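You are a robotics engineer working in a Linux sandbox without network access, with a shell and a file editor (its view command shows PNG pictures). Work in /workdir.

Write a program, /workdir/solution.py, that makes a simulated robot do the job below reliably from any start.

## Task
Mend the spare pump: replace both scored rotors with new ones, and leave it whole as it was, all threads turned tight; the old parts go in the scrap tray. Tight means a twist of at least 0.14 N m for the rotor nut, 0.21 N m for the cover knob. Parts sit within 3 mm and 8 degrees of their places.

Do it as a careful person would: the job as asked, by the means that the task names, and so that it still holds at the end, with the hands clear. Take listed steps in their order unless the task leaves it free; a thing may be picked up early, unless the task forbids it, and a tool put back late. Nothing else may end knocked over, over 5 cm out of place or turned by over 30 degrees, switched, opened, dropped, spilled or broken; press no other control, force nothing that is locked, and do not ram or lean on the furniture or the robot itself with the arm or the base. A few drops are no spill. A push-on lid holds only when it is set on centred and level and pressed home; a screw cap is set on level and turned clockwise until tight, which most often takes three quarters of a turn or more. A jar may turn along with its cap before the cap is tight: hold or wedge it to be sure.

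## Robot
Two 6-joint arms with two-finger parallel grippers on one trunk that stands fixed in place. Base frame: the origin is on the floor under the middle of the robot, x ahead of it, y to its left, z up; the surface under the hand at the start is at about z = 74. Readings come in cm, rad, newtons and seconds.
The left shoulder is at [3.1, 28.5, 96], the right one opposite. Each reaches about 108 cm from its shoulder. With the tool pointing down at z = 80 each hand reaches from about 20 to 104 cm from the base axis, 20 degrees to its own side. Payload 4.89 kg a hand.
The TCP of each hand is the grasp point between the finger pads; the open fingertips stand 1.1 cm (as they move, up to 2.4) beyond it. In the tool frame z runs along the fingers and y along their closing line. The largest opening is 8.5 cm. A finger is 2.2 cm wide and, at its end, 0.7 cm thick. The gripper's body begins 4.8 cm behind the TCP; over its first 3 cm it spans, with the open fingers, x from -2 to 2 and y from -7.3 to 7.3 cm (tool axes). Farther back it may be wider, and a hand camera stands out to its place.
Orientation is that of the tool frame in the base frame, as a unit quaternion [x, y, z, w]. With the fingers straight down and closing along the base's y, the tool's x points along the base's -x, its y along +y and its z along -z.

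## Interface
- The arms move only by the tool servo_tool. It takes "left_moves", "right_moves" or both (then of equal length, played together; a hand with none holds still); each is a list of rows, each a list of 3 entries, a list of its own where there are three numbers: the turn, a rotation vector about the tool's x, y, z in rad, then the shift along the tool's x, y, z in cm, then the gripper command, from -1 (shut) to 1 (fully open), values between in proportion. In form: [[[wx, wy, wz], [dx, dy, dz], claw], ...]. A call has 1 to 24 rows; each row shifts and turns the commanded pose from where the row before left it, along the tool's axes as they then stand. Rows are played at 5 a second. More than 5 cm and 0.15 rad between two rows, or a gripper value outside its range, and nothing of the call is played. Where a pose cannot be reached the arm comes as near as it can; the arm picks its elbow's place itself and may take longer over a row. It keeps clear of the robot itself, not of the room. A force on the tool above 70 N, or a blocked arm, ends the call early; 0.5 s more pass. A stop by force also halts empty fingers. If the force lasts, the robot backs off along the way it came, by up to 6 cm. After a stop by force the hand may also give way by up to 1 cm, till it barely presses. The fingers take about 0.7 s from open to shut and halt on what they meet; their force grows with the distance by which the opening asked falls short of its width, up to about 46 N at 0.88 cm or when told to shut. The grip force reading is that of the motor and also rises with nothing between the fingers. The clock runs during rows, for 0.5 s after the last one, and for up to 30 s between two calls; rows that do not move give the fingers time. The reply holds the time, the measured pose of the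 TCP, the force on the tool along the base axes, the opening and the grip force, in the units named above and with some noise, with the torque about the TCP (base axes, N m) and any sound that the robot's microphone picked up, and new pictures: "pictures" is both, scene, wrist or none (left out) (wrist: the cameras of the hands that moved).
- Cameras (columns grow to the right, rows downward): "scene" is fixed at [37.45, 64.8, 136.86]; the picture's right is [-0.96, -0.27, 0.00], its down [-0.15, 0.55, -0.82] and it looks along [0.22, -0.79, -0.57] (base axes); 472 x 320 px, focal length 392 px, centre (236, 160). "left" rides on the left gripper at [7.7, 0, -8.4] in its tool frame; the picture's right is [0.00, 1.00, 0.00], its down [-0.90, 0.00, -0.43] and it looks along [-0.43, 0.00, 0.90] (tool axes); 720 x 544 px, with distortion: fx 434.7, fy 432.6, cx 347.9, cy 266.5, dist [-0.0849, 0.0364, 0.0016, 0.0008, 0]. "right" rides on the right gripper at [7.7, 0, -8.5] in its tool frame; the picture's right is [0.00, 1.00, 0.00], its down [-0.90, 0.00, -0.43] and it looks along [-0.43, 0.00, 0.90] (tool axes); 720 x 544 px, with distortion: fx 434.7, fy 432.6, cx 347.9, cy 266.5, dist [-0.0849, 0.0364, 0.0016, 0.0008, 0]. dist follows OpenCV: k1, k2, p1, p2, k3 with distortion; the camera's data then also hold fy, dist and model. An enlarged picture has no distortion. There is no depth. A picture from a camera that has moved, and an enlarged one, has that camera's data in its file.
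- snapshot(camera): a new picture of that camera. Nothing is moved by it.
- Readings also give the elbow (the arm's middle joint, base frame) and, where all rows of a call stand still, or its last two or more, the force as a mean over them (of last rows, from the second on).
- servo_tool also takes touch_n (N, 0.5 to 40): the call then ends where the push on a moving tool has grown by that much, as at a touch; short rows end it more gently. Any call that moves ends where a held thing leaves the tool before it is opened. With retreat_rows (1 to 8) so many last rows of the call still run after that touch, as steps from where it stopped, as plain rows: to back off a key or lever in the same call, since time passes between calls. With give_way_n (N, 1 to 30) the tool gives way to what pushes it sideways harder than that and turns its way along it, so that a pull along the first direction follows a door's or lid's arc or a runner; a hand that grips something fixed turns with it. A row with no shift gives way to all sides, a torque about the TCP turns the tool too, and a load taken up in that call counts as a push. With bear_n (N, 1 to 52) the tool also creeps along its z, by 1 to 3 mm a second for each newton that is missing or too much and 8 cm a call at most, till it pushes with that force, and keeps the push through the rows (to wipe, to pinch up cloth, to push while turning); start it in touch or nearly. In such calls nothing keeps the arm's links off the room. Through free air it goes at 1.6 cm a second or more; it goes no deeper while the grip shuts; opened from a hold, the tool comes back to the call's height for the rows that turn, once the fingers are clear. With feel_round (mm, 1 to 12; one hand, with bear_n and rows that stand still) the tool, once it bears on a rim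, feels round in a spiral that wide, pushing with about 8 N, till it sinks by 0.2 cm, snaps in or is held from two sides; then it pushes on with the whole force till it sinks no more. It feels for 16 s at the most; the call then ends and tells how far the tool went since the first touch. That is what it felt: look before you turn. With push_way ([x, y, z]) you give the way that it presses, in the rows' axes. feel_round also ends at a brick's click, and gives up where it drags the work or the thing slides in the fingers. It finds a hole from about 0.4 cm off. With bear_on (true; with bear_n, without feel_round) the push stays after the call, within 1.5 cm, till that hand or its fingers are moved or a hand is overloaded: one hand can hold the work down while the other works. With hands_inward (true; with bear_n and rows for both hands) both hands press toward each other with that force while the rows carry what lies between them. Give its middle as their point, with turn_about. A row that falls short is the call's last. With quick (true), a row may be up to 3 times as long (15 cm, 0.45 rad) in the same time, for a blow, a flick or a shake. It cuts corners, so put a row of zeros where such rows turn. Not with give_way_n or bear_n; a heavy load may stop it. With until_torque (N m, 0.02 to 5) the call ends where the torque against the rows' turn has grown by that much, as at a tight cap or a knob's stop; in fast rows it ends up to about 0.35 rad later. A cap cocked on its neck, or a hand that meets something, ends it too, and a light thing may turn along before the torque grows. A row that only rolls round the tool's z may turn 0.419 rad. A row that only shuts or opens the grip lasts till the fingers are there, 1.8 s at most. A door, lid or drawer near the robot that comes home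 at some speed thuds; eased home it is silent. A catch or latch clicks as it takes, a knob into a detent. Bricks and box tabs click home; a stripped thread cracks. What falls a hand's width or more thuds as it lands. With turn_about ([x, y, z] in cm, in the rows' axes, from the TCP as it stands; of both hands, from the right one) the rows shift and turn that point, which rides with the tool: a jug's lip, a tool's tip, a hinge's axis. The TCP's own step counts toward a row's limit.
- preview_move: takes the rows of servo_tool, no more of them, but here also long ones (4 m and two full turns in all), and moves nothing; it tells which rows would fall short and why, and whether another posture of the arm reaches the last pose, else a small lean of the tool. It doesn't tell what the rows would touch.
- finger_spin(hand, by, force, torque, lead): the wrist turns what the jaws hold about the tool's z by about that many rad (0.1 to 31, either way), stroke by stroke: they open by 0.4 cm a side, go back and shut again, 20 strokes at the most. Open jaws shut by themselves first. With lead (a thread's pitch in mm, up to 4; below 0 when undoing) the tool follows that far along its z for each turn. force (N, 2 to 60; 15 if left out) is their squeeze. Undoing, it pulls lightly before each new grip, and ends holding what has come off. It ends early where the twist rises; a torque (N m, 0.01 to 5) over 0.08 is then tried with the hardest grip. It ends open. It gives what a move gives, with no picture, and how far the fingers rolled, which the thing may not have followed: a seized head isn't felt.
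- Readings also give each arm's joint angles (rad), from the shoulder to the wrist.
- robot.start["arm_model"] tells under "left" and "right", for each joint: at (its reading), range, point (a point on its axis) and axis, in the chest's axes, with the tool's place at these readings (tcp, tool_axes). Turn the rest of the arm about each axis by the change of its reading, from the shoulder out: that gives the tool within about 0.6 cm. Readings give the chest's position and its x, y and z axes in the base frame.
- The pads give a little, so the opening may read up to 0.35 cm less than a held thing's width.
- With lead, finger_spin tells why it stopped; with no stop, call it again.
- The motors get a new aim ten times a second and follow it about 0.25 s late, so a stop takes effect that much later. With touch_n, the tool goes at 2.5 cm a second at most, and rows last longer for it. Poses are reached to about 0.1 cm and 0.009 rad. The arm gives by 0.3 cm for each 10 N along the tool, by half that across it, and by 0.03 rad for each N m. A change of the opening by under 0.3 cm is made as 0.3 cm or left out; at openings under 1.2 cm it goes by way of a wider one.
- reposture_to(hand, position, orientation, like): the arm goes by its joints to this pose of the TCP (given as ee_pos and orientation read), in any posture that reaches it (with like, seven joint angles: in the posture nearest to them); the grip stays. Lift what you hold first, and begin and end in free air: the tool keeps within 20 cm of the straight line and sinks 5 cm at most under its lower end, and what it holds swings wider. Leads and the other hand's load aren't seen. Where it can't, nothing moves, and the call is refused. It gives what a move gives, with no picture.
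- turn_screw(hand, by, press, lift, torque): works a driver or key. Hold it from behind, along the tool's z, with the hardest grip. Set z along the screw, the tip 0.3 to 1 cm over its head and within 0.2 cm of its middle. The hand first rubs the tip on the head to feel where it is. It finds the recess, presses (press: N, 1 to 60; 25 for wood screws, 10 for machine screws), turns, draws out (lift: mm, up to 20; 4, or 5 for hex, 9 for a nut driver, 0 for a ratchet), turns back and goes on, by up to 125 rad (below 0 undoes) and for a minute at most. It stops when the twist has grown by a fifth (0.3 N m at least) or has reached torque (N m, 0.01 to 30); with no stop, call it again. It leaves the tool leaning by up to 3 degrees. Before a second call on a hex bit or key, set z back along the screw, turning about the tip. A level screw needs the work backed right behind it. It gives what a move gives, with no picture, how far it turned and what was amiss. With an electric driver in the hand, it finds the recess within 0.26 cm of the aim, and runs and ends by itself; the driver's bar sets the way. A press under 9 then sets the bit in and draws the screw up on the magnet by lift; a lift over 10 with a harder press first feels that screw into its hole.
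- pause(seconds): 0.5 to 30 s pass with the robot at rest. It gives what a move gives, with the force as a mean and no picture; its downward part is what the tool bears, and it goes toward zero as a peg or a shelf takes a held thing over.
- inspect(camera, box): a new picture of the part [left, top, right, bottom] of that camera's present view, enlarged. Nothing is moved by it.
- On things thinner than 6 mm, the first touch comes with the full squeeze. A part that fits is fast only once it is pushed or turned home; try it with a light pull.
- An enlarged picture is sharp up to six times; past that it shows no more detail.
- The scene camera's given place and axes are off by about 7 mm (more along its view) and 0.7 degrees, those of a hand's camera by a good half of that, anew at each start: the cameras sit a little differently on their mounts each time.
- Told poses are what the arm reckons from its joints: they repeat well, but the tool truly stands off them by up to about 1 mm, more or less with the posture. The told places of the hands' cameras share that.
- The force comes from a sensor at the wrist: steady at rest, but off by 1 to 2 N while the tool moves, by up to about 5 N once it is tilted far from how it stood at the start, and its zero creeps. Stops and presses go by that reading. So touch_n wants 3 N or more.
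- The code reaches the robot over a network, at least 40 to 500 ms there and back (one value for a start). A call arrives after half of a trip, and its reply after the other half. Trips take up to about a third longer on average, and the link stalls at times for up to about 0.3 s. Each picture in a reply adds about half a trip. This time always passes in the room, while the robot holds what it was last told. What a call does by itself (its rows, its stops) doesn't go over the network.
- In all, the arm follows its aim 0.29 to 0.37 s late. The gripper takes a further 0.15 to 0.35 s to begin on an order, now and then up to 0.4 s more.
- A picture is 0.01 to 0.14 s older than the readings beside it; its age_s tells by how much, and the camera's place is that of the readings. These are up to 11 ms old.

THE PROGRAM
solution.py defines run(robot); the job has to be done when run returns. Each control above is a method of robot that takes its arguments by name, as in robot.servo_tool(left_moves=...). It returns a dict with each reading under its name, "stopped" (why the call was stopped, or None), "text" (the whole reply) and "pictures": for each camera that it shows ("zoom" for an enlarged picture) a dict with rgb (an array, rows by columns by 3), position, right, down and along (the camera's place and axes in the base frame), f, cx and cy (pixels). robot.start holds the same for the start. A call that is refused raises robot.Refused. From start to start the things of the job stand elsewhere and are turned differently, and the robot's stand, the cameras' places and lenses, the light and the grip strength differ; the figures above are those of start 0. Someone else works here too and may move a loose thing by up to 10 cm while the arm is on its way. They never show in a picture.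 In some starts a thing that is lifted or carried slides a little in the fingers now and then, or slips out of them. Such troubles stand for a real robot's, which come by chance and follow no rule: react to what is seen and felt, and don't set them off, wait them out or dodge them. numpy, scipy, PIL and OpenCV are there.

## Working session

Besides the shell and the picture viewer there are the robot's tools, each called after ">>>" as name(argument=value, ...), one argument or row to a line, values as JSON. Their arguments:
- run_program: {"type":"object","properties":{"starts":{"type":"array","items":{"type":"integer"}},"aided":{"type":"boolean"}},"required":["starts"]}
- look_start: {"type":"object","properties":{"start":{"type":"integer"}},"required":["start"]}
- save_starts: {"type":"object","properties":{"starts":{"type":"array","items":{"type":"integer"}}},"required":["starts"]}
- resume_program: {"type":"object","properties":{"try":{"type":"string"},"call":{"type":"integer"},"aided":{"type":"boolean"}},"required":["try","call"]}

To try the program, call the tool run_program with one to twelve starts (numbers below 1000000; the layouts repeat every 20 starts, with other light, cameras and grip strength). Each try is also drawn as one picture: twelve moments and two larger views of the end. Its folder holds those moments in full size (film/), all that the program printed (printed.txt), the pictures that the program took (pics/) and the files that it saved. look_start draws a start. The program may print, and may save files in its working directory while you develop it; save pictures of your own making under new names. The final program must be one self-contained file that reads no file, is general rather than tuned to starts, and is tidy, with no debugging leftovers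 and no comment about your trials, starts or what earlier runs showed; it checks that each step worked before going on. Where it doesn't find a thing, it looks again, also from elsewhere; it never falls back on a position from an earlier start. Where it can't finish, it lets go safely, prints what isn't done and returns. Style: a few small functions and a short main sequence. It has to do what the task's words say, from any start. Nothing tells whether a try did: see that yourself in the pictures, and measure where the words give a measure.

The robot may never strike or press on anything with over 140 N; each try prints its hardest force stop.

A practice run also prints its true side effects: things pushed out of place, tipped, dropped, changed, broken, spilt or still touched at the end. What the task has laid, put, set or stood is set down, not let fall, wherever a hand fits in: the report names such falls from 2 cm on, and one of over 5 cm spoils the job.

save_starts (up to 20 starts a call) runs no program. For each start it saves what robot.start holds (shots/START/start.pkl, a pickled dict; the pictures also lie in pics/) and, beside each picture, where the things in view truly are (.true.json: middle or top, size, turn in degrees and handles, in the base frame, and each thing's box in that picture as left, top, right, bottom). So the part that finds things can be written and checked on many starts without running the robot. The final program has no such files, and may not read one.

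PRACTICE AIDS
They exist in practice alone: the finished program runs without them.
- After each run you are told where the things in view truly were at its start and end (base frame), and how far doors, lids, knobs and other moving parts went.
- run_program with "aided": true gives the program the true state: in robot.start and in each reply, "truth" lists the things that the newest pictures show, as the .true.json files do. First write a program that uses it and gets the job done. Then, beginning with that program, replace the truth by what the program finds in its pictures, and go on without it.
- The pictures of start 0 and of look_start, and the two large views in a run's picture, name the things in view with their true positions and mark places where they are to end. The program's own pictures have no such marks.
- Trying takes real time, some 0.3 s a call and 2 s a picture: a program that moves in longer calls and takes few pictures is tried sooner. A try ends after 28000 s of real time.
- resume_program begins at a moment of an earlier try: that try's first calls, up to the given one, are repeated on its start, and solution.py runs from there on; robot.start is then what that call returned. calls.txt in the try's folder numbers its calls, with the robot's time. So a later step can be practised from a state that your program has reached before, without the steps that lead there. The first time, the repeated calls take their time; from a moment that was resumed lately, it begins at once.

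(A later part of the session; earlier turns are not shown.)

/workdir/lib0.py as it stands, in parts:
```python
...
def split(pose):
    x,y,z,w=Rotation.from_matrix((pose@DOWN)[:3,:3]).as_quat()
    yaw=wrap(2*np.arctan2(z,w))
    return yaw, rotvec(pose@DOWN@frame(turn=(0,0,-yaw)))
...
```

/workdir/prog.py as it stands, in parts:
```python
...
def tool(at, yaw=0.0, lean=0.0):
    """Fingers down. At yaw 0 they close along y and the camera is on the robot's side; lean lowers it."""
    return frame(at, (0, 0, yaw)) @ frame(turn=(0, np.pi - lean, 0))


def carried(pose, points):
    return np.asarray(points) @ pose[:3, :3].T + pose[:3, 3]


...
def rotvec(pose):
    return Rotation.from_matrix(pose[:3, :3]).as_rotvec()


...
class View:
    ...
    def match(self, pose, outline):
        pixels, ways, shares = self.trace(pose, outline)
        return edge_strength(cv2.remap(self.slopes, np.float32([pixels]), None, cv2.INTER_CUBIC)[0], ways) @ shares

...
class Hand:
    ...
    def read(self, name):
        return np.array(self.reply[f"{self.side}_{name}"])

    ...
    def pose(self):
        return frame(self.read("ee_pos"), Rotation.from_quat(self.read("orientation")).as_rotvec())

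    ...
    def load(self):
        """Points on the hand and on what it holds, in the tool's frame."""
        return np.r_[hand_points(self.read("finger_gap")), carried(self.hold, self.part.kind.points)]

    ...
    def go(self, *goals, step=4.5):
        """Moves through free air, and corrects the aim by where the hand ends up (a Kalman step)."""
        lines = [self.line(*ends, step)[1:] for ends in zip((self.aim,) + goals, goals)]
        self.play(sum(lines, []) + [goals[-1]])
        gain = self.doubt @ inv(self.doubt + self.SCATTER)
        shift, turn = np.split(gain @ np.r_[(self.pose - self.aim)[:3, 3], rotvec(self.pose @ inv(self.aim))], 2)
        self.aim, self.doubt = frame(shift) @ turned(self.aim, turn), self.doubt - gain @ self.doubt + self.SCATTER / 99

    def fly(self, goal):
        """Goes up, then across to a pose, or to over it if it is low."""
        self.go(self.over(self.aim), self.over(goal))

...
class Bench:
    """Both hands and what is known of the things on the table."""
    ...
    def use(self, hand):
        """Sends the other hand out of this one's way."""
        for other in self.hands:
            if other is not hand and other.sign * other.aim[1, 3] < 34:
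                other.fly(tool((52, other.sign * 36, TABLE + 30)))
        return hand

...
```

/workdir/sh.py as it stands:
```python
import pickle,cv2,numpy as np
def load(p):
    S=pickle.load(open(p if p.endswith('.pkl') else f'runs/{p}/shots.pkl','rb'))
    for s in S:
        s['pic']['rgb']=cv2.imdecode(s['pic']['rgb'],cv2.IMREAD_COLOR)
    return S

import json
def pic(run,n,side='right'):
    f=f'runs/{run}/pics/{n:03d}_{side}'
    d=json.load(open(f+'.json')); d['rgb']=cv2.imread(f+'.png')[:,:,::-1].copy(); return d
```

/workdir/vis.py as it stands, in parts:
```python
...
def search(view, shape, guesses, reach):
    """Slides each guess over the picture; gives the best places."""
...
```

```bash
cd /workdir && for r in 014_start0 014_start10 014_start15 014_start3; do echo $r; grep -h "mount" runs/$r/log.txt | cut -c7-; awk '/===== put_on/{on=1; name=$4" "$5} on&&/pick>grip>look/{getline; f=$0; sub(/.*\| /,"",f)} on&&/ put_on>lower x/{l=$0; sub(/.*put_on>lower/,"",l); sub(/ g[0-9].*/,"",l); print "  "name, $3, f, l}' runs/$r/log.txt | sed 's/  */ /g'; done
```

```text
014_start0
mount right [0.308, 0.399, 0.223] [0.00026, 0.00406, 0.00257] pump [71.38  0.59 73.84] y90.2 t0.0
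mount left [-0.033, -0.092, -0.41] [-0.00594, -0.00292, 0.00915] pump [71.43  0.62 73.97] y89.6 t0.0
58.5 l put_on>screw_on>stroke x16 [71.62  2.77 85.71] y-2.8 t0.5 e[ 0.18 -0.1   0.1 ] F[-0.7  0.2 -0.6] Tz-0.14 g2.21 w0.32 {'until_torque': 0.1} 9 (left hand): the torque grew by the amount asked; the commanded pose is now the measured one 
80.9 r put_on>screw_on>stroke x16 [71.44 -1.73 85.56] y30.6 t0.1 e[ 0.06 -0.07  0.08] F[ 0.1 -0.8  0.3] Tz-0.18 g2.21 w-0.16 {'until_torque': 0.1} 10 (right hand): the torque grew by the amount asked; the commanded pose is now the measured on 
43.3 l put_on>screw_on>stroke x16 [71.57  7.27 87.72] y-25.4 t0.1 e[ 0.09 -0.15  0.08] F[-1.5  0.1 -0.7] Tz-0.39 g2.88 w-0.14 {'until_torque': 0.1} 11 (left hand): the torque grew by the amount asked; the commanded pose is now the measured one 
59.1 r put_on>screw_on>stroke x16 [71.44 -6.26 87.52] y7.2 t0.1 e[ 0.03 -0.04  0.02] F[0.8 0.5 0.6] Tz-0.09 g2.88 w0.20 {'until_torque': 0.1} 11 (right hand): the torque grew by the amount asked; the commanded pose is now the measured on 
 new rotor l d[ 0.01 0.18 -0.03] dy-1 T0 x19 [71.46 2.86 84.28] y-28.8 t0.2 e[ 0.02 -0.01 0.6 ] F[-1.4 -0.6 -2.1] Tz0.0
 new rotor l d[-0.04 0.12 -0.03] dy-0 T0 x19 [71.42 -1.73 86.49] y38.3 t0.5 e[ 0.03 -0.08 2.84] F[-0.1 -2.7 -4.6] Tz-0.01
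 rotor nut l d[-0.06 0.15 0.02] dy0 T0 x12 [71.48 2.76 86.36] y145.6 t0.1 e[ 0.04 -0.11 0.68] F[-0.7 -0.4 -0.2] Tz0.0
 rotor nut r d[-0.09 0.05 -0.11] dy0 T0 x13 [71.38 -1.71 86.2 ] y-172.3 t0.2 e[ 0.01 -0.05 0.68] F[ 0.2 -1.1 1.9] Tz0.04
 cover after l d[-0.01 0.13 -0.05] dy-0 T0 x17 [71.45 0.59 85.13] y-90.2 t0.2 e[ 0.02 -0.02 0.6 ] F[-1.1 0.3 -6. ] Tz-0.02
 cover knob l d[-0.06 0.14 0.02] dy0 T0 x14 [71.56 7.35 89.34] y148.7 t0.1 e[ 0.07 -0.07 1.46] F[-1.1 -0.6 -0.2] Tz-0.01
 cover knob r d[-0.07 0.13 -0.11] dy0 T0 x14 [71.39 -6.28 88.38] y-175.5 t0.3 e[ 0.03 -0.06 0.65] F[ 1. -0.7 1.6] Tz0.05
014_start10
mount right [0.092, 0.142, -0.6] [-0.00044, 0.01407, -0.00395] pump [81.46 -4.44 73.86] y89.9 t0.0
mount left [-0.231, 0.112, 0.243] [-0.00304, -0.00047, -0.0027] pump [81.5  -4.47 74.02] y90.2 t0.0
93.9 r put_on>screw_on>stroke x16 [81.51 -2.22 85.54] y32.0 t0.0 e[ 0.04 -0.04  0.04] F[ 0.9 -0.3 -0.3] Tz-0.11 g2.21 w-0.23 {'until_torque': 0.1} 10 (right hand): the torque grew by the amount asked; the commanded pose is now the measured on 
05.6 r put_on>screw_on>stroke x16 [81.45 -6.73 85.52] y146.8 t0.1 e[-0.01 -0.04  0.12] F[-0.3  0.8  0.2] Tz-0.13 g2.21 w-2.29 {'until_torque': 0.1} 5 (right hand): the torque grew by the amount asked; the commanded pose is now the measured one 
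47.3 l put_on>screw_on>stroke x16 [81.45  2.27 87.77] y-24.2 t0.3 e[-0.01 -0.06  0.08] F[-2.7 -0.1  0.7] Tz-0.16 g2.88 w-0.10 {'until_torque': 0.1} 11 (left hand): the torque grew by the amount asked; the commanded pose is now the measured one 
59.6 r put_on>screw_on>stroke x16 [ 81.54 -11.27  87.65] y10.3 t0.1 e[ 0.08 -0.03  0.12] F[ 0.6 -1.2  0.8] Tz-0.15 g2.88 w0.04 {'until_torque': 0.1} 10 (right hand): the torque grew by the amount asked; the commanded pose is now the measured on 
 new rotor l d[0.05 0.03 0.02] dy1 T0 x19 [81.49 -2.29 86.3 ] y-84.6 t0.3 e[ 0. -0.07 2.56] F[ 0.1 -0.9 -3.5] Tz-0.01
 new rotor r d[ 0.01 0.03 -0.14] dy0 T0 x19 [81.53 -6.73 84.17] y-50.6 t0.2 e[ 0.05 -0.03 0.6 ] F[ 0.2 0.1 -2.1] Tz0.0
 rotor nut r d[-0.04 0.03 -0.09] dy0 T0 x13 [81.5 -2.21 86.18] y-175.2 t0.0 e[-0.01 -0.03 0.64] F[ 0.3 -0.3 0.4] Tz0.02
 rotor nut r d[-0.09 0.05 -0.09] dy0 T0 x13 [81.48 -6.75 86.14] y-178.2 t0.4 e[ 0.04 -0.06 0.63] F[ 2.1 -2.6 -3.7] Tz0.02
 cover after r d[-0.04 0.03 -0.17] dy-0 T0 x17 [81.48 -4.43 84.98] y90.3 t0.3 e[0.01 0.02 0.59] F[ 0.3 0.1 -5.3] Tz0.02
 cover knob l d[-0.09 0.09 0.07] dy0 T0 x14 [81.44 2.28 88.51] y147.5 t0.1 e[ 0.02 -0.07 0.6 ] F[ 0.4 -0.9 0.1] Tz0.01
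 cover knob r d[-0.09 -0.01 -0.09] dy0 T0 x14 [ 81.54 -11.28 88.31] y179.0 t0.2 e[ 0.08 -0.06 0.61] F[0.5 0. 0.4] Tz0.01
014_start15
mount right [-0.115, -0.038, -0.365] [-0.00385, 0.00367, -0.00172] pump [81.4   0.48 73.81] y90.2 t0.0
mount left [-0.081, 0.499, 0.045] [-0.00377, -0.00392, 0.0035] pump [81.41  0.5  73.97] y90.0 t0.0
50.6 l put_on>screw_on>stroke x16 [81.51  2.7  85.63] y-9.8 t0.3 e[ 0.11 -0.05  0.03] F[-1.8  1.4 -1.2] Tz-0.17 g2.2 w0.15 {'until_torque': 0.1} 10 (left hand): the torque grew by the amount asked; the commanded pose is now the measured one 
66.5 r put_on>screw_on>stroke x16 [81.46 -1.74 85.51] y28.1 t0.1 e[0.05 0.03 0.06] F[-2.4 -1.4  0. ] Tz-0.13 g2.2 w-0.16 {'until_torque': 0.1} 10 (right hand): the torque grew by the amount asked; the commanded pose is now the measured on 
28.6 l put_on>screw_on>stroke x16 [81.47  7.27 87.71] y-22.7 t0.4 e[ 0.07 -0.03  0.07] F[-2.5  2.5 -0.9] Tz-0.17 g2.89 w-0.13 {'until_torque': 0.1} 10 (left hand): the torque grew by the amount asked; the commanded pose is now the measured one 
61.1 r put_on>screw_on>stroke x16 [81.46 -6.3  87.51] y11.4 t0.3 e[0.04 0.02 0.03] F[-1.1 -0.9  0.9] Tz-0.14 g2.89 w0.08 {'until_torque': 0.1} 10 (right hand): the torque grew by the amount asked; the commanded pose is now the measured on 
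 new rotor l d[-0.05 0.03 -0.03] dy1 T0 x19 [81.41 2.66 84.21] y28.4 t0.1 e[ 0.04 -0.07 0.6 ] F[ 0.4 0.7 -2.3] Tz-0.01
 new rotor r d[-0.09 -0.01 -0.19] dy0 T0 x19 [81.42 -1.78 84.12] y-17.1 t0.2 e[ 0.02 -0.01 0.62] F[ 0.3 0.6 -2.5] Tz0.01
 rotor nut l d[-0.11 -0.03 0.02] dy0 T0 x12 [81.49 2.72 86.28] y147.6 t0.2 e[ 0.12 -0.06 0.66] F[ 2.6 -0.7 -4.1] Tz0.0
 rotor nut l d[-0.08 0.05 0.02] dy0 T0 x12 [81.54 2.69 86.32] y147.7 t0.2 e[ 0.1 -0.04 0.61] F[0.7 1.5 0.5] Tz0.02
 rotor nut r d[-0.08 0.01 -0.14] dy0 T0 x13 [81.47 -1.75 86.17] y-174.6 t0.1 e[0.1 0.02 0.63] F[0. 0.6 0.6] Tz0.01
 cover after l d[-0.15 0.03 -0.06] dy-0 T0 x17 [81.42 0.61 87.14] y-89.8 t0.4 e[0.02 0.03 2.62] F[ 0.7 0.8 -7.2] Tz0.01
 cover knob l d[-0.12 0.01 0.02] dy0 T0 x14 [81.35 7.33 89.41] y150.7 t0.3 e[-0.05 0.02 1.55] F[ 0.3 0.1 -1. ] Tz0.01
 cover knob r d[-0.1 -0.02 -0.14] dy0 T0 x14 [81.42 -6.3 89.16] y-177.8 t0.3 e[0.03 0.03 1.35] F[ 1.4 0.6 -0.9] Tz0.02
014_start3
mount right [-0.111, 0.024, 0.814] [0.00091, 0.00174, -0.00511] pump [76.48  0.5  73.99] y90.3 t0.0
mount left [-0.235, 0.416, -0.052] [-0.00392, -9e-05, 0.00138] pump [76.46  0.54 73.95] y89.7 t0.0
50.5 l put_on>screw_on>stroke x16 [76.51  2.75 85.64] y-10.1 t0.2 e[ 0.04 -0.04  0.05] F[0.2 0.3 0.7] Tz-0.23 g2.2 w0.16 {'until_torque': 0.1} 10 (left hand): the torque grew by the amount asked; the commanded pose is now the measured one 
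66.7 r put_on>screw_on>stroke x16 [76.56 -1.77 85.69] y25.3 t0.0 e[ 0.06 -0.03  0.07] F[-1.9 -0.5  1.7] Tz-0.07 g2.2 w-0.09 {'until_torque': 0.1} 10 (right hand): the torque grew by the amount asked; the commanded pose is now the measured on 
16.4 l put_on>screw_on>stroke x16 [76.51  7.28 87.7 ] y-29.4 t0.2 e[ 0.01 -0.05  0.08] F[ 0.4 -0.2  0.4] Tz0.06 g2.88 w-0.23 {'until_torque': 0.1} 11 (left hand): the torque grew by the amount asked; the commanded pose is now the measured one 
41.1 r put_on>screw_on>stroke x16 [76.6  -6.31 87.73] y13.3 t0.4 e[ 0.09 -0.01  0.07] F[-0.4  1.6 -0.7] Tz-0.14 g2.88 w0.07 {'until_torque': 0.1} 10 (right hand): the torque grew by the amount asked; the commanded pose is now the measured on 
 new rotor l d[ 0.04 0.05 -0.05] dy-0 T0 x19 [76.46 2.71 84.23] y-11.6 t0.2 e[ 0.01 -0.07 0.62] F[ 0.2 0.4 -0.4] Tz0.0
 new rotor r d[ 0.02 0.09 -0.01] dy-0 T0 x19 [76.6 -1.71 84.23] y72.4 t0.0 e[ 0.08 -0.03 0.6 ] F[ 0. 0.4 -2. ] Tz0.01
 rotor nut l d[0.01 0.07 0. ] dy0 T0 x12 [76.48 2.74 86.3 ] y146.8 t0.3 e[-0.04 -0.01 0.66] F[0. 0.5 1.7] Tz0.0
 rotor nut r d[0.05 0.08 0.04] dy0 T0 x12 [76.65 -1.75 86.3 ] y-173.5 t0.1 e[ 0.07 -0.02 0.66] F[-0.2 0.3 0.7] Tz0.0
 cover after l d[ 0.01 0.11 -0.07] dy-0 T0 x17 [76.51 0.52 85.1 ] y-90.3 t0.3 e[ 0.05 -0.03 0.64] F[-0.1 0.5 -3.6] Tz0.01
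 cover knob l d[0.03 0.04 0. ] dy0 T0 x14 [76.5 7.3 88.5] y149.8 t0.2 e[ 0.03 -0.06 0.62] F[0.3 0.6 0.9] Tz0.0
 cover knob r d[0.02 0.03 0.04] dy0 T0 x16 [76.5 -6.31 88.54] y-176.9 t0.2 e[ 0.06 -0. 0.64] F[-0.1 0.4 -0.1] Tz0.01
```

```bash
cd /workdir && for r in 014_start15 014_start0; do grep "unscrew>stroke\|unscrew>grip>jaws\|=====  *take" runs/$r/log.txt | sed 's/pick>unscrew>//; s/  */ /g' | cut -c1-130 | awk '/=====/{c=0} {c++; if(c<=5) print}'; done
```

```text
===== take_off 8 cover knob after call 42
 45 84.9 l unscrew>grip>jaws x1 [81.45 7.27 87.7 ] y178.4 t0.1 e[ 0.04 -0.03 -0.01] F[-0.1 -1.1 -0.5] Tz-0.09 g2.89 w-2.90 
 46 88.9 l stroke x16 [81.45 7.28 87.81] y150.6 t0.1 e[ 0.04 -0.02 -0.02] F[-0.1 1.2 0.1] Tz-0.03 g2.89 w2.90 
 49 100.3 l stroke x16 [81.49 7.28 87.93] y150.9 t0.2 e[ 0.07 -0.01 -0. ] F[ 1.8 1.1 -0.6] Tz-0.03 g2.89 w2.90 
 52 111.8 l stroke x16 [81.47 7.3 88.06] y150.5 t0.2 e[ 0.06 -0.01 0.01] F[-0.3 1. -0.3] Tz-0.04 g2.89 w2.90 
===== take_off 9 cover knob after call 79
 83 194.3 r unscrew>grip>jaws x1 [81.46 -6.32 87.55] y-150.3 t0.2 e[ 0.03 -0. 0.01] F[ 3. -2.1 0. ] Tz0.03 g2.89 w2.90 
 84 198.3 r stroke x16 [81.42 -6.31 87.67] y-177.8 t0.2 e[-0.01 0.01 0.01] F[ 0.5 -1.2 0. ] Tz-0.03 g2.89 w-2.90 
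 87 209.8 r stroke x16 [81.44 -6.3 87.79] y-177.9 t0.1 e[0.02 0.01 0. ] F[ 0.1 -0.7 0.2] Tz-0.03 g2.89 w-2.90 
 90 220.8 r stroke x16 [81.46 -6.3 87.89] y-177.9 t0.2 e[ 0.03 0.01 -0.01] F[ 0.6 -0.7 0.1] Tz-0.03 g2.89 w-2.90 
===== take_off 7 cover after call 117
===== take_off 5 rotor nut after call 136
140 339.3 l unscrew>grip>jaws x1 [81.42 2.71 85.51] y175.4 t0.1 e[ 0.01 -0.04 0.01] F[-0.6 -1.1 0.4] Tz0.03 g2.2 w-2.90 
141 343.3 l stroke x16 [81.43 2.75 85.64] y147.5 t0.2 e[ 0.02 -0. 0.05] F[-0.7 0.5 -0.8] Tz-0.04 g2.2 w2.90 
144 354.3 l stroke x16 [81.43 2.75 85.75] y147.5 t0.2 e[ 0.02 -0. 0.07] F[-1.1 0.1 -0.3] Tz-0.03 g2.17 w2.90 
147 365.6 l stroke x16 [81.42 2.74 85.8 ] y147.5 t0.2 e[ 0.01 -0.01 0.04] F[-0.1 0. -0.3] Tz-0.03 g2.17 w2.90 
===== take_off 6 rotor nut after call 176
181 452.3 r unscrew>grip>jaws x1 [81.43 -1.8 85.32] y-147.0 t0.0 e[ 0.02 -0.03 -0.03] F[-0.1 0.6 -0.3] Tz0.01 g2.2 w2.90 
182 456.3 r stroke x16 [81.41 -1.76 85.44] y-174.7 t0.2 e[-0. 0.01 0. ] F[-1.5 2.6 -0.3] Tz-0.02 g2.2 w-2.90 
185 467.3 r stroke x16 [81.43 -1.78 85.51] y-174.8 t0.3 e[ 0.02 -0.01 -0.01] F[-0.5 1.8 -0.4] Tz-0.02 g2.2 w-2.90 
188 478.7 r stroke x16 [81.45 -1.73 85.68] y-174.8 t0.0 e[0.03 0.04 0.06] F[0.2 0.1 1.7] Tz-0.02 g2.17 w-2.90 
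===== take_off 8 cover knob after call 43
 46 88.9 l unscrew>grip>jaws x1 [71.5 7.32 87.76] y176.3 t0.1 e[ 0.02 -0.09 0.05] F[-0.1 -3.4 0.4] Tz-0.06 g2.88 w-2.90 
 47 93.2 l stroke x16 [71.5 7.32 87.88] y148.4 t0.1 e[ 0.02 -0.09 0.05] F[ 0. -4.1 0. ] Tz-0.03 g2.88 w2.90 
 50 104.6 l stroke x16 [71.49 7.37 87.94] y148.8 t0.3 e[ 0.01 -0.04 -0. ] F[ 0.2 -3.6 0.1] Tz-0.04 g2.88 w2.90 
 53 116.0 l stroke x16 [71.51 7.35 88.07] y148.3 t0.2 e[ 0.03 -0.07 0.01] F[-1.3 -3.6 0.3] Tz-0.05 g2.88 w2.89 
===== take_off 9 cover knob after call 80
 84 199.8 r unscrew>grip>jaws x1 [71.4 -6.3 87.53] y-147.8 t0.1 e[-0.01 -0.09 -0.04] F[ 0.6 -1.6 0.2] Tz0.09 g2.88 w2.90 
 85 203.8 r stroke x16 [71.39 -6.27 87.65] y-175.3 t0.0 e[-0.02 -0.06 -0.04] F[ 0.9 -3.8 -0.1] Tz-0.02 g2.88 w-2.90 
 88 215.8 r stroke x16 [71.44 -6.25 87.76] y-175.6 t0.3 e[ 0.04 -0.05 -0.04] F[ 3.7 -1.8 -0.3] Tz-0.01 g2.88 w-2.90 
 91 227.8 r stroke x16 [71.4 -6.23 87.92] y-175.2 t0.2 e[ 0.01 -0.03 -0. ] F[ 1. -2.7 0. ] Tz0.0 g2.88 w-2.90 
===== take_off 7 cover after call 118
===== take_off 5 rotor nut after call 137
141 347.8 l unscrew>grip>jaws x1 [71.43 2.77 85.5 ] y173.0 t0.4 e[-0.02 -0.1 -0.01] F[-1.1 -2.7 0.5] Tz0.01 g2.16 w-2.90 
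142 352.0 l stroke x16 [71.45 2.82 85.63] y145.4 t0.1 e[ 0. -0.05 0.03] F[-1.6 -0.1 -0.3] Tz-0.04 g2.16 w2.90 
145 363.3 l stroke x16 [71.46 2.8 85.73] y145.4 t0.1 e[ 0.02 -0.07 0.04] F[-2.1 -0.4 0.2] Tz-0.03 g2.21 w2.90 
148 374.6 l stroke x16 [71.47 2.81 85.84] y145.1 t0.0 e[ 0.02 -0.06 0.06] F[-0.1 -3.4 0.2] Tz-0.03 g2.21 w2.90 
===== take_off 6 rotor nut after call 177
182 463.0 r unscrew>grip>jaws x1 [71.45 -1.71 85.43] y-144.5 t0.2 e[ 0.06 -0.05 0.06] F[-0.5 0.4 1. ] Tz0.04 g2.21 w2.90 
183 467.1 r stroke x16 [71.48 -1.71 85.52] y-172.2 t0.2 e[ 0.09 -0.05 0.06] F[-0.7 0.4 3.7] Tz0.02 g2.21 w-2.90 
186 479.0 r stroke x16 [71.45 -1.71 85.57] y-172.5 t0.0 e[ 0.04 -0.04 0.02] F[0.4 0.1 0.5] Tz0.01 g2.21 w-2.90 
189 491.0 r stroke x16 [71.46 -1.7 85.72] y-172.0 t0.2 e[ 0.06 -0.03 0.07] F[-0.2 -0.4 3.1] Tz0.03 g2.21 w-2.90 
```

```bash
cd /workdir && cat > t32.py <<'EOF'
import prog as P, numpy as np, json, glob, re, os,sys
np.set_printoptions(precision=3,suppress=True,linewidth=200)
for run in sys.argv[1:]:
    L={int(l.split()[0]):l for l in open(f'runs/{run}/log.txt') if re.match(r' *\d+ +\d+\.\d',l)}
    print(run)
    for f in sorted(glob.glob(f'runs/{run}/pics/*.json'))[9:23]:
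        n=int(os.path.basename(f)[:3])
        if 'true' in f or n-1 not in L: continue
        d=json.load(open(f)); told=np.r_[np.transpose([d[k] for k in ("right","down","along","position")]),[[0,0,0,1]]]
        ee=np.array(re.search(r'\[([^\]]*)\]',L[n-1]).group(1).split(),float)
        print(n,L[n-1].split()[2],re.search(r' y\S+ t\S+',L[n-1]).group(0),P.carried(np.linalg.inv(told),ee))
EOF
python t32.py 014_start0; grep -h "hold " runs/013_start15/log.txt runs/013_start0/log.txt | head -30
```

```text
014_start0
20 r  y-114.5 t0.2 [-6.821  4.669 10.579]
22 r  y-114.4 t0.2 [ 0.052  3.185 15.747]
      hold True [0.01 0.02 4.96] tilt 0.3
      hold True [-0.06  0.08  5.34] tilt 0.2
      hold False [-0.2  -0.03  2.58] tilt 0.1
      hold False [-0.2  -0.02  2.64] tilt 0.3
      hold True [-0.15  0.01  2.64] tilt 0.1
      hold False [-0.26  0.03  2.64] tilt 0.1
      hold True [-0.1   0.05  2.69] tilt 0.5
      hold True [-0.2  -0.14  3.38] tilt 1.1
      hold False [-0.27 -0.03  5.7 ] tilt 0.7
      hold False [-0.25  0.02  5.63] tilt 0.8
      hold False [-0.3  -0.02  5.61] tilt 0.2
      hold False [-0.22 -0.08  5.64] tilt 1.2
      hold False [-0.23 -0.04  5.41] tilt 0.1
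      hold False [-0.16  0.01  5.49] tilt 0.2
      hold True [0.06 0.05 4.94] tilt 0.3
      hold True [0.08 0.01 4.99] tilt 0.2
      hold False [-0.15 -0.02  2.66] tilt 0.2
      hold False [-0.3  -0.06  2.65] tilt 0.1
      hold True [-0.1  -0.02  2.66] tilt 0.1
      hold False [-0.21 -0.02  2.64] tilt 0.0
      hold True [-0.09  0.04  2.62] tilt 0.3
      hold True [ 0.11 -0.04  3.27] tilt 0.3
      hold True [-0.14 -0.01  5.47] tilt 0.2
      hold False [-0.17  0.    5.41] tilt 0.1
      hold False [-0.13 -0.14  5.41] tilt 2.0
      hold False [-0.15  0.    5.44] tilt 0.2
      hold True [-0.13 -0.01  5.5 ] tilt 0.1Traceback (most recent call last):
  File "/workdir/t32.py", line 10, in <module>
    ee=np.array(re.search(r'\[([^\]]*)\]',L[n-1]).group(1).split(),float)
                ^^^^^^^^^^^^^^^^^^^^^^^^^^^^^^^^^^^^^^^
AttributeError: 'NoneType' object has no attribute 'group'
```

```bash
cd /workdir && ls runs/014_start0/pics | head -40 | tr '\n' ' '; grep snapshot runs/014_start0/log.txt | awk '{printf "%s ",$1}' | cut -c1-150; echo; cat runs/014_start0/pics/$(ls runs/014_start0/pics | grep json | grep -v true | sed -n 12p)
```

```text
000_left.json 000_left.png 000_right.json 000_right.png 000_scene.json 000_scene.png 003_left.json 003_left.png 006_left.json 006_left.png 008_left.json 008_left.png 012_right.json 012_right.png 014_right.json 014_right.png 017_right.json 017_right.png 020_right.json 020_right.png 022_right.json 022_right.png 025_right.json 025_right.png 027_right.json 027_right.png 029_right.json 029_right.png 032_right.json 032_right.png 034_right.json 034_right.png 038_left.json 038_left.png 041_left.json 041_left.png 043_left.json 043_left.png 046_left.json 046_left.png 3 5 7 10 12 14 16 18 20 22 24 26 28 31 33 35 37 39 41 43 80 118 137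 177 218 220 222 224 242 244 246 260 262 265 269 282 286 290 294 316 320 358 362 40

{"position": [74.05, 0.36, 106.16], "right": [0.9108, -0.4128, -0.0013], "down": [-0.3718, -0.8218, 0.4317], "along": [-0.1794, -0.3927, -0.902], "f": 434.7, "cx": 347.9, "cy": 266.5, "fy": 432.6, "dist": [-0.0849, 0.0364, 0.0016, 0.0008, 0], "model": "radial", "age_s": 0.047}
```

```bash
cd /workdir && cat >> sh.py <<'EOF'

import glob,os,re
def pics(run):
    """call number -> (file index, side)"""
    fs=[os.path.basename(f)[:-4] for f in glob.glob(f'runs/{run}/pics/*.png')]
    fs=sorted((int(f.split('_')[0]),f.split('_')[1]) for f in fs if not f.startswith('000'))
    ns=[int(l.split()[0]) for l in open(f'runs/{run}/log.txt') if re.match(r' *\d+ +\d+\.\d snapshot',l)]
    return dict(zip(ns,fs[len(fs)-len(ns):]))
EOF
cat > t32.py <<'EOF'
import prog as P, numpy as np, json, glob, re, os,sys,sh
np.set_printoptions(precision=3,suppress=True,linewidth=200)
for run in sys.argv[1:]:
    L={int(l.split()[0]):l for l in open(f'runs/{run}/log.txt') if re.match(r' *\d+ +\d+\.\d',l)}
    print(run)
    for n,(i,side) in list(sh.pics(run).items())[6:24]:
        d=json.load(open(f'runs/{run}/pics/{i:03d}_{side}.json')); told=np.r_[np.transpose([d[k] for k in ("right","down","along","position")]),[[0,0,0,1]]]
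        ee=np.array(re.search(r'\[([^\]]*)\]',L[n-1]).group(1).split(),float)
        print(n,side,re.search(r' y\S+ t\S+',L[n-1]).group(0),P.carried(np.linalg.inv(told),ee))
EOF
python t32.py 014_start0
```

```text
014_start0
16 right  y0.1 t0.3 [-0.015  3.367 10.887]
18 right  y-0.3 t28.7 [ 0.012  3.384 10.916]
20 right  y-114.5 t0.2 [ 0.066  3.36  10.876]
22 right  y-114.4 t0.2 [ 0.036  3.355 10.827]
24 right  y-0.2 t0.3 [-0.005  3.384 10.9  ]
26 right  y114.6 t0.0 [-0.027  3.312 10.875]
28 right  y114.5 t0.0 [-0.024  3.295 10.843]
31 left  y0.0 t0.2 [-0.098  3.352 10.989]
33 left  y-0.2 t29.0 [-0.057  3.321 10.956]
35 left  y-114.8 t0.3 [ 0.039  3.346 10.958]
37 left  y-114.8 t0.1 [ 0.047  3.356 10.974]
39 left  y0.1 t0.2 [-0.091  3.277 10.984]
41 left  y114.7 t0.0 [ 0.033  3.191 10.957]
43 left  y114.5 t0.0 [ 0.002  3.203 10.975]
80 left  y0.1 t0.1 [-0.099  3.327 10.958]
118 right  y0.2 t0.3 [-0.032  3.391 10.863]
137 left  y0.2 t0.2 [-0.099  3.336 10.969]
177 left  y0.2 t0.3 [-0.077  3.339 10.962]
```

```bash
cd /workdir && cat > solution.py <<'EOF'
import sys; sys.path.insert(0,'/workdir')
import dev, prog as P, numpy as np
np.set_printoptions(precision=3,suppress=True,linewidth=220)
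def body(robot):
    b=P.Bench(robot)
    for h in b.hands:
        b.use(h)
        for at in (71,0,97),(60,h.sign*20,85):
          for yaw in 0,1.57,2.6,-1.57:
            h.fly(P.tool(at,yaw)); 
            if at[2]<90: h.go(P.tool(at,yaw))
            before=h.pose
            r=robot.snapshot(camera=h.side); pic=r['pictures'][h.side]
            told=np.r_[np.transpose([pic[k] for k in ("right","down","along","position")]),[[0,0,0,1]]]
            has=h.side+'_ee_pos' in r
            if has: h.reply=r
            rel=np.linalg.inv(h.pose)@told
            print(h.side,at,yaw,has,(h.pose-before)[:3,3],'rel',rel[:3,3],P.rotvec(rel).round(4).tolist(),'base',h.pose[:3,:3]@(rel[:3,3]-(7.7,0,-8.45)), h.read('orientation').tolist() if yaw==2.6 else '')
    print(r['text'][:600])
def run(robot): dev.run(robot,body)
EOF
```

```text
(no output)
```

>>> run_program(
  starts=[0,15],
  aided=true,
)

```text
start 0: the program ran to its end; ended at 73 s after 42 calls; force stops 0; side effects: none; picture: runs/015_start0/film.png
truly, at the start (base frame, cm): new rotor middle [49.4, 18.1, 75.8], turned -159.0 degrees; new rotor middle [68.9, 14.5, 75.8], turned -166.0 degrees; pump cover middle [71.5, 0.5, 83.3], turned -90.0 degrees; cover knob middle [71.5, 7.3, 84.5], turned -90.0 degrees; cover knob middle [71.5, -6.3, 84.5], turned -90.0 degrees; scrap tray top [67.4, -28.2, 74.4], turned -117.0 degrees; scrap tray middle [67.4, -28.2, 75.5], turned -117.0 degrees
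truly, at the end (base frame, cm): new rotor middle [49.4, 18.1, 75.8], turned -159.0 degrees; new rotor middle [68.9, 14.5, 75.8], turned -166.0 degrees; pump cover middle [71.5, 0.5, 83.3], turned -90.0 degrees; cover knob middle [71.5, 7.3, 84.5], turned -90.0 degrees; scrap tray top [67.4, -28.2, 74.4], turned -117.0 degrees; scrap tray middle [67.4, -28.2, 75.5], turned -117.0 degrees; pump leaflet middle [93.8, 5.0, 87.3], turned -85.0 degrees
left (71, 0, 97) 0 False [0. 0. 0.] rel [ 7.74  0.05 -8.45] [-0.35, -0.3461, 1.5423] base [-0.04  0.05  0.  ] 
left (71, 0, 97) 1.57 False [0. 0. 0.] rel [ 7.6   0.06 -8.45] [-0.3516, -0.3505, 1.5422] base [-0.06  0.1   0.  ] 
left (71, 0, 97) 2.6 False [0. 0. 0.] rel [ 7.602 -0.038 -8.436] [-0.3488, -0.3531, 1.5413] base [-0.065  0.082 -0.014] [0.964, -0.266, 0.0, 0.001]
left (71, 0, 97) -1.57 False [0. 0. 0.] rel [ 7.728 -0.05  -8.451] [-0.347, -0.3479, 1.5427] base [-0.05   0.028  0.001] 
left (60, 20, 85) 0 False [0. 0. 0.] rel [ 7.703  0.056 -8.476] [-0.3514, -0.345, 1.5421] base [-0.003  0.056  0.025] 
left (60, 20, 85) 1.57 False [0. 0. 0.] rel [ 7.628  0.041 -8.471] [-0.352, -0.3502, 1.5415] base [-0.041  0.072  0.021] 
left (60, 20, 85) 2.6 False [0. 0. 0.] rel [ 7.579 -0.041 -8.513] [-0.3468, -0.35, 1.5408] base [-0.083  0.097  0.063] [0.963, -0.269, -0.001, -0.002]
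left (60, 20, 85) -1.57 False [0. 0. 0.] rel [ 7.778 -0.051 -8.481] [-0.3461, -0.348, 1.5413] base [-0.051  0.078  0.031] 
right (71, 0, 97) 0 False [0. 0. 0.] rel [ 7.73  0.03 -8.36] [-0.3504, -0.3459, 1.5424] base [-0.03  0.03 -0.09] 
right (71, 0, 97) 1.57 False [0. 0. 0.] rel [ 7.668  0.07  -8.381] [-0.3511, -0.3501, 1.5419] base [-0.07   0.032 -0.069] 
right (71, 0, 97) 2.6 False [0. 0. 0.] rel [ 7.637  0.053 -8.381] [-0.3478, -0.3531, 1.5419] base [-0.081 -0.013 -0.069] [0.964, -0.266, -0.001, 0.001]
right (71, 0, 97) -1.57 False [0. 0. 0.] rel [ 7.634 -0.053 -8.392] [-0.3456, -0.3457, 1.5405] base [-0.054 -0.066 -0.057] 
right (60, -20, 85) 0 False [0. 0. 0.] rel [ 7.713 -0.037 -8.365] [-0.3503, -0.3461, 1.5418] base [-0.013 -0.037 -0.085] 
right (60, -20, 85) 1.57 False [0. 0. 0.] rel [ 7.696  0.06  -8.342] [-0.351, -0.3509, 1.5421] base [-0.06   0.004 -0.108] 
right (60, -20, 85) 2.6 False [0. 0. 0.] rel [ 7.665  0.034 -8.374] [-0.3502, -0.3511, 1.5418] base [-0.047 -0.01  -0.077] [0.964, -0.267, 0.001, -0.002]
right (60, -20, 85) -1.57 False [0. 0. 0.] rel [ 7.704 -0.042 -8.383] [-0.3457, -0.3455, 1.5425] base [-0.042  0.004 -0.067] 
taken
[42 73s] END cpu 0 mem 107

start 15: the program ran to its end; ended at 65 s after 41 calls; force stops 0; side effects: none; picture: runs/015_start15/film.png
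truly, at the start (base frame, cm): new rotor middle [72.0, 2.4, 75.8], turned 92.0 degrees; new rotor middle [75.8, 19.9, 75.8], turned -29.0 degrees; pump cover middle [81.5, 0.5, 83.3], turned -90.0 degrees; cover knob middle [81.5, 7.3, 84.5], turned -90.0 degrees; cover knob middle [81.5, -6.3, 84.5], turned -90.0 degrees; scrap tray top [79.1, -36.3, 74.4], turned -97.0 degrees; scrap tray middle [79.1, -36.3, 75.5], turned -97.0 degrees
truly, at the end (base frame, cm): new rotor middle [72.0, 2.4, 75.8], turned 92.0 degrees; new rotor middle [75.8, 19.9, 75.8], turned -29.0 degrees; scrap tray top [79.1, -36.3, 74.4], turned -97.0 degrees; scrap tray middle [79.1, -36.3, 75.5], turned -97.0 degrees
left (71, 0, 97) 0 False [0. 0. 0.] rel [ 7.8   0.04 -8.49] [-0.3485, -0.3477, 1.5426] base [-0.1   0.04  0.04] 
left (71, 0, 97) 1.57 False [0. 0. 0.] rel [ 7.73  0.06 -8.45] [-0.3508, -0.3486, 1.5429] base [-0.06 -0.03  0.  ] 
left (71, 0, 97) 2.6 False [0. 0. 0.] rel [ 7.669  0.04  -8.416] [-0.3502, -0.3515, 1.5417] base [-0.048 -0.019 -0.034] [0.963, -0.268, 0.0, 0.001]
left (71, 0, 97) -1.57 False [0. 0. 0.] rel [ 7.758 -0.04  -8.431] [-0.348, -0.3501, 1.5431] base [-0.04   0.058 -0.019] 
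left (60, 20, 85) 0 False [0. 0. 0.] rel [ 7.807  0.039 -8.454] [-0.3489, -0.3472, 1.542] base [-0.107  0.039  0.005] 
left (60, 20, 85) 1.57 False [0. 0. 0.] rel [ 7.7    0.078 -8.45 ] [-0.349, -0.3488, 1.5423] base [-0.078 -0.     0.   ] 
left (60, 20, 85) 2.6 False [0. 0. 0.] rel [ 7.681  0.023 -8.44 ] [-0.3501, -0.35, 1.5427] base [-0.028 -0.01  -0.01 ] [0.964, -0.266, 0.002, 0.0]
left (60, 20, 85) -1.57 False [0. 0. 0.] rel [ 7.768 -0.058 -8.451] [-0.3474, -0.349, 1.5422] base [-0.058  0.068  0.001] 
right (71, 0, 97) 0 False [0. 0. 0.] rel [ 7.75  -0.003 -8.34 ] [-0.3483, -0.3472, 1.543] base [-0.05  -0.003 -0.11 ] 
right (71, 0, 97) 1.57 False [0. 0. 0.] rel [ 7.718  0.045 -8.361] [-0.3498, -0.3493, 1.5422] base [-0.046 -0.018 -0.089] 
right (71, 0, 97) 2.6 False [0. 0. 0.] rel [ 7.681  0.055 -8.369] [-0.3489, -0.3494, 1.5423] base [-0.045 -0.038 -0.081] [0.964, -0.267, -0.001, -0.001]
right (71, 0, 97) -1.57 False [0. 0. 0.] rel [ 7.643 -0.026 -8.353] [-0.3469, -0.348, 1.5426] base [-0.026 -0.058 -0.096] 
right (60, -20, 85) 0 False [0. 0. 0.] rel [ 7.733 -0.053 -8.356] [-0.3484, -0.3478, 1.5413] base [-0.033 -0.053 -0.095] 
right (60, -20, 85) 1.57 False [0. 0. 0.] rel [ 7.698  0.062 -8.311] [-0.35, -0.3492, 1.5422] base [-0.062  0.002 -0.139] 
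right (60, -20, 85) 2.6 False [0. 0. 0.] rel [ 7.654  0.058 -8.336] [-0.3503, -0.3507, 1.5407] base [-0.07  -0.026 -0.114] [0.963, -0.269, 0.0, 0.001]
right (60, -20, 85) -1.57 False [0. 0. 0.] rel [ 7.662 -0.055 -8.359] [-0.3481, -0.3474, 1.5413] base [-0.055 -0.038 -0.091] 
taken
[41 65s] END cpu 0 mem 107
```

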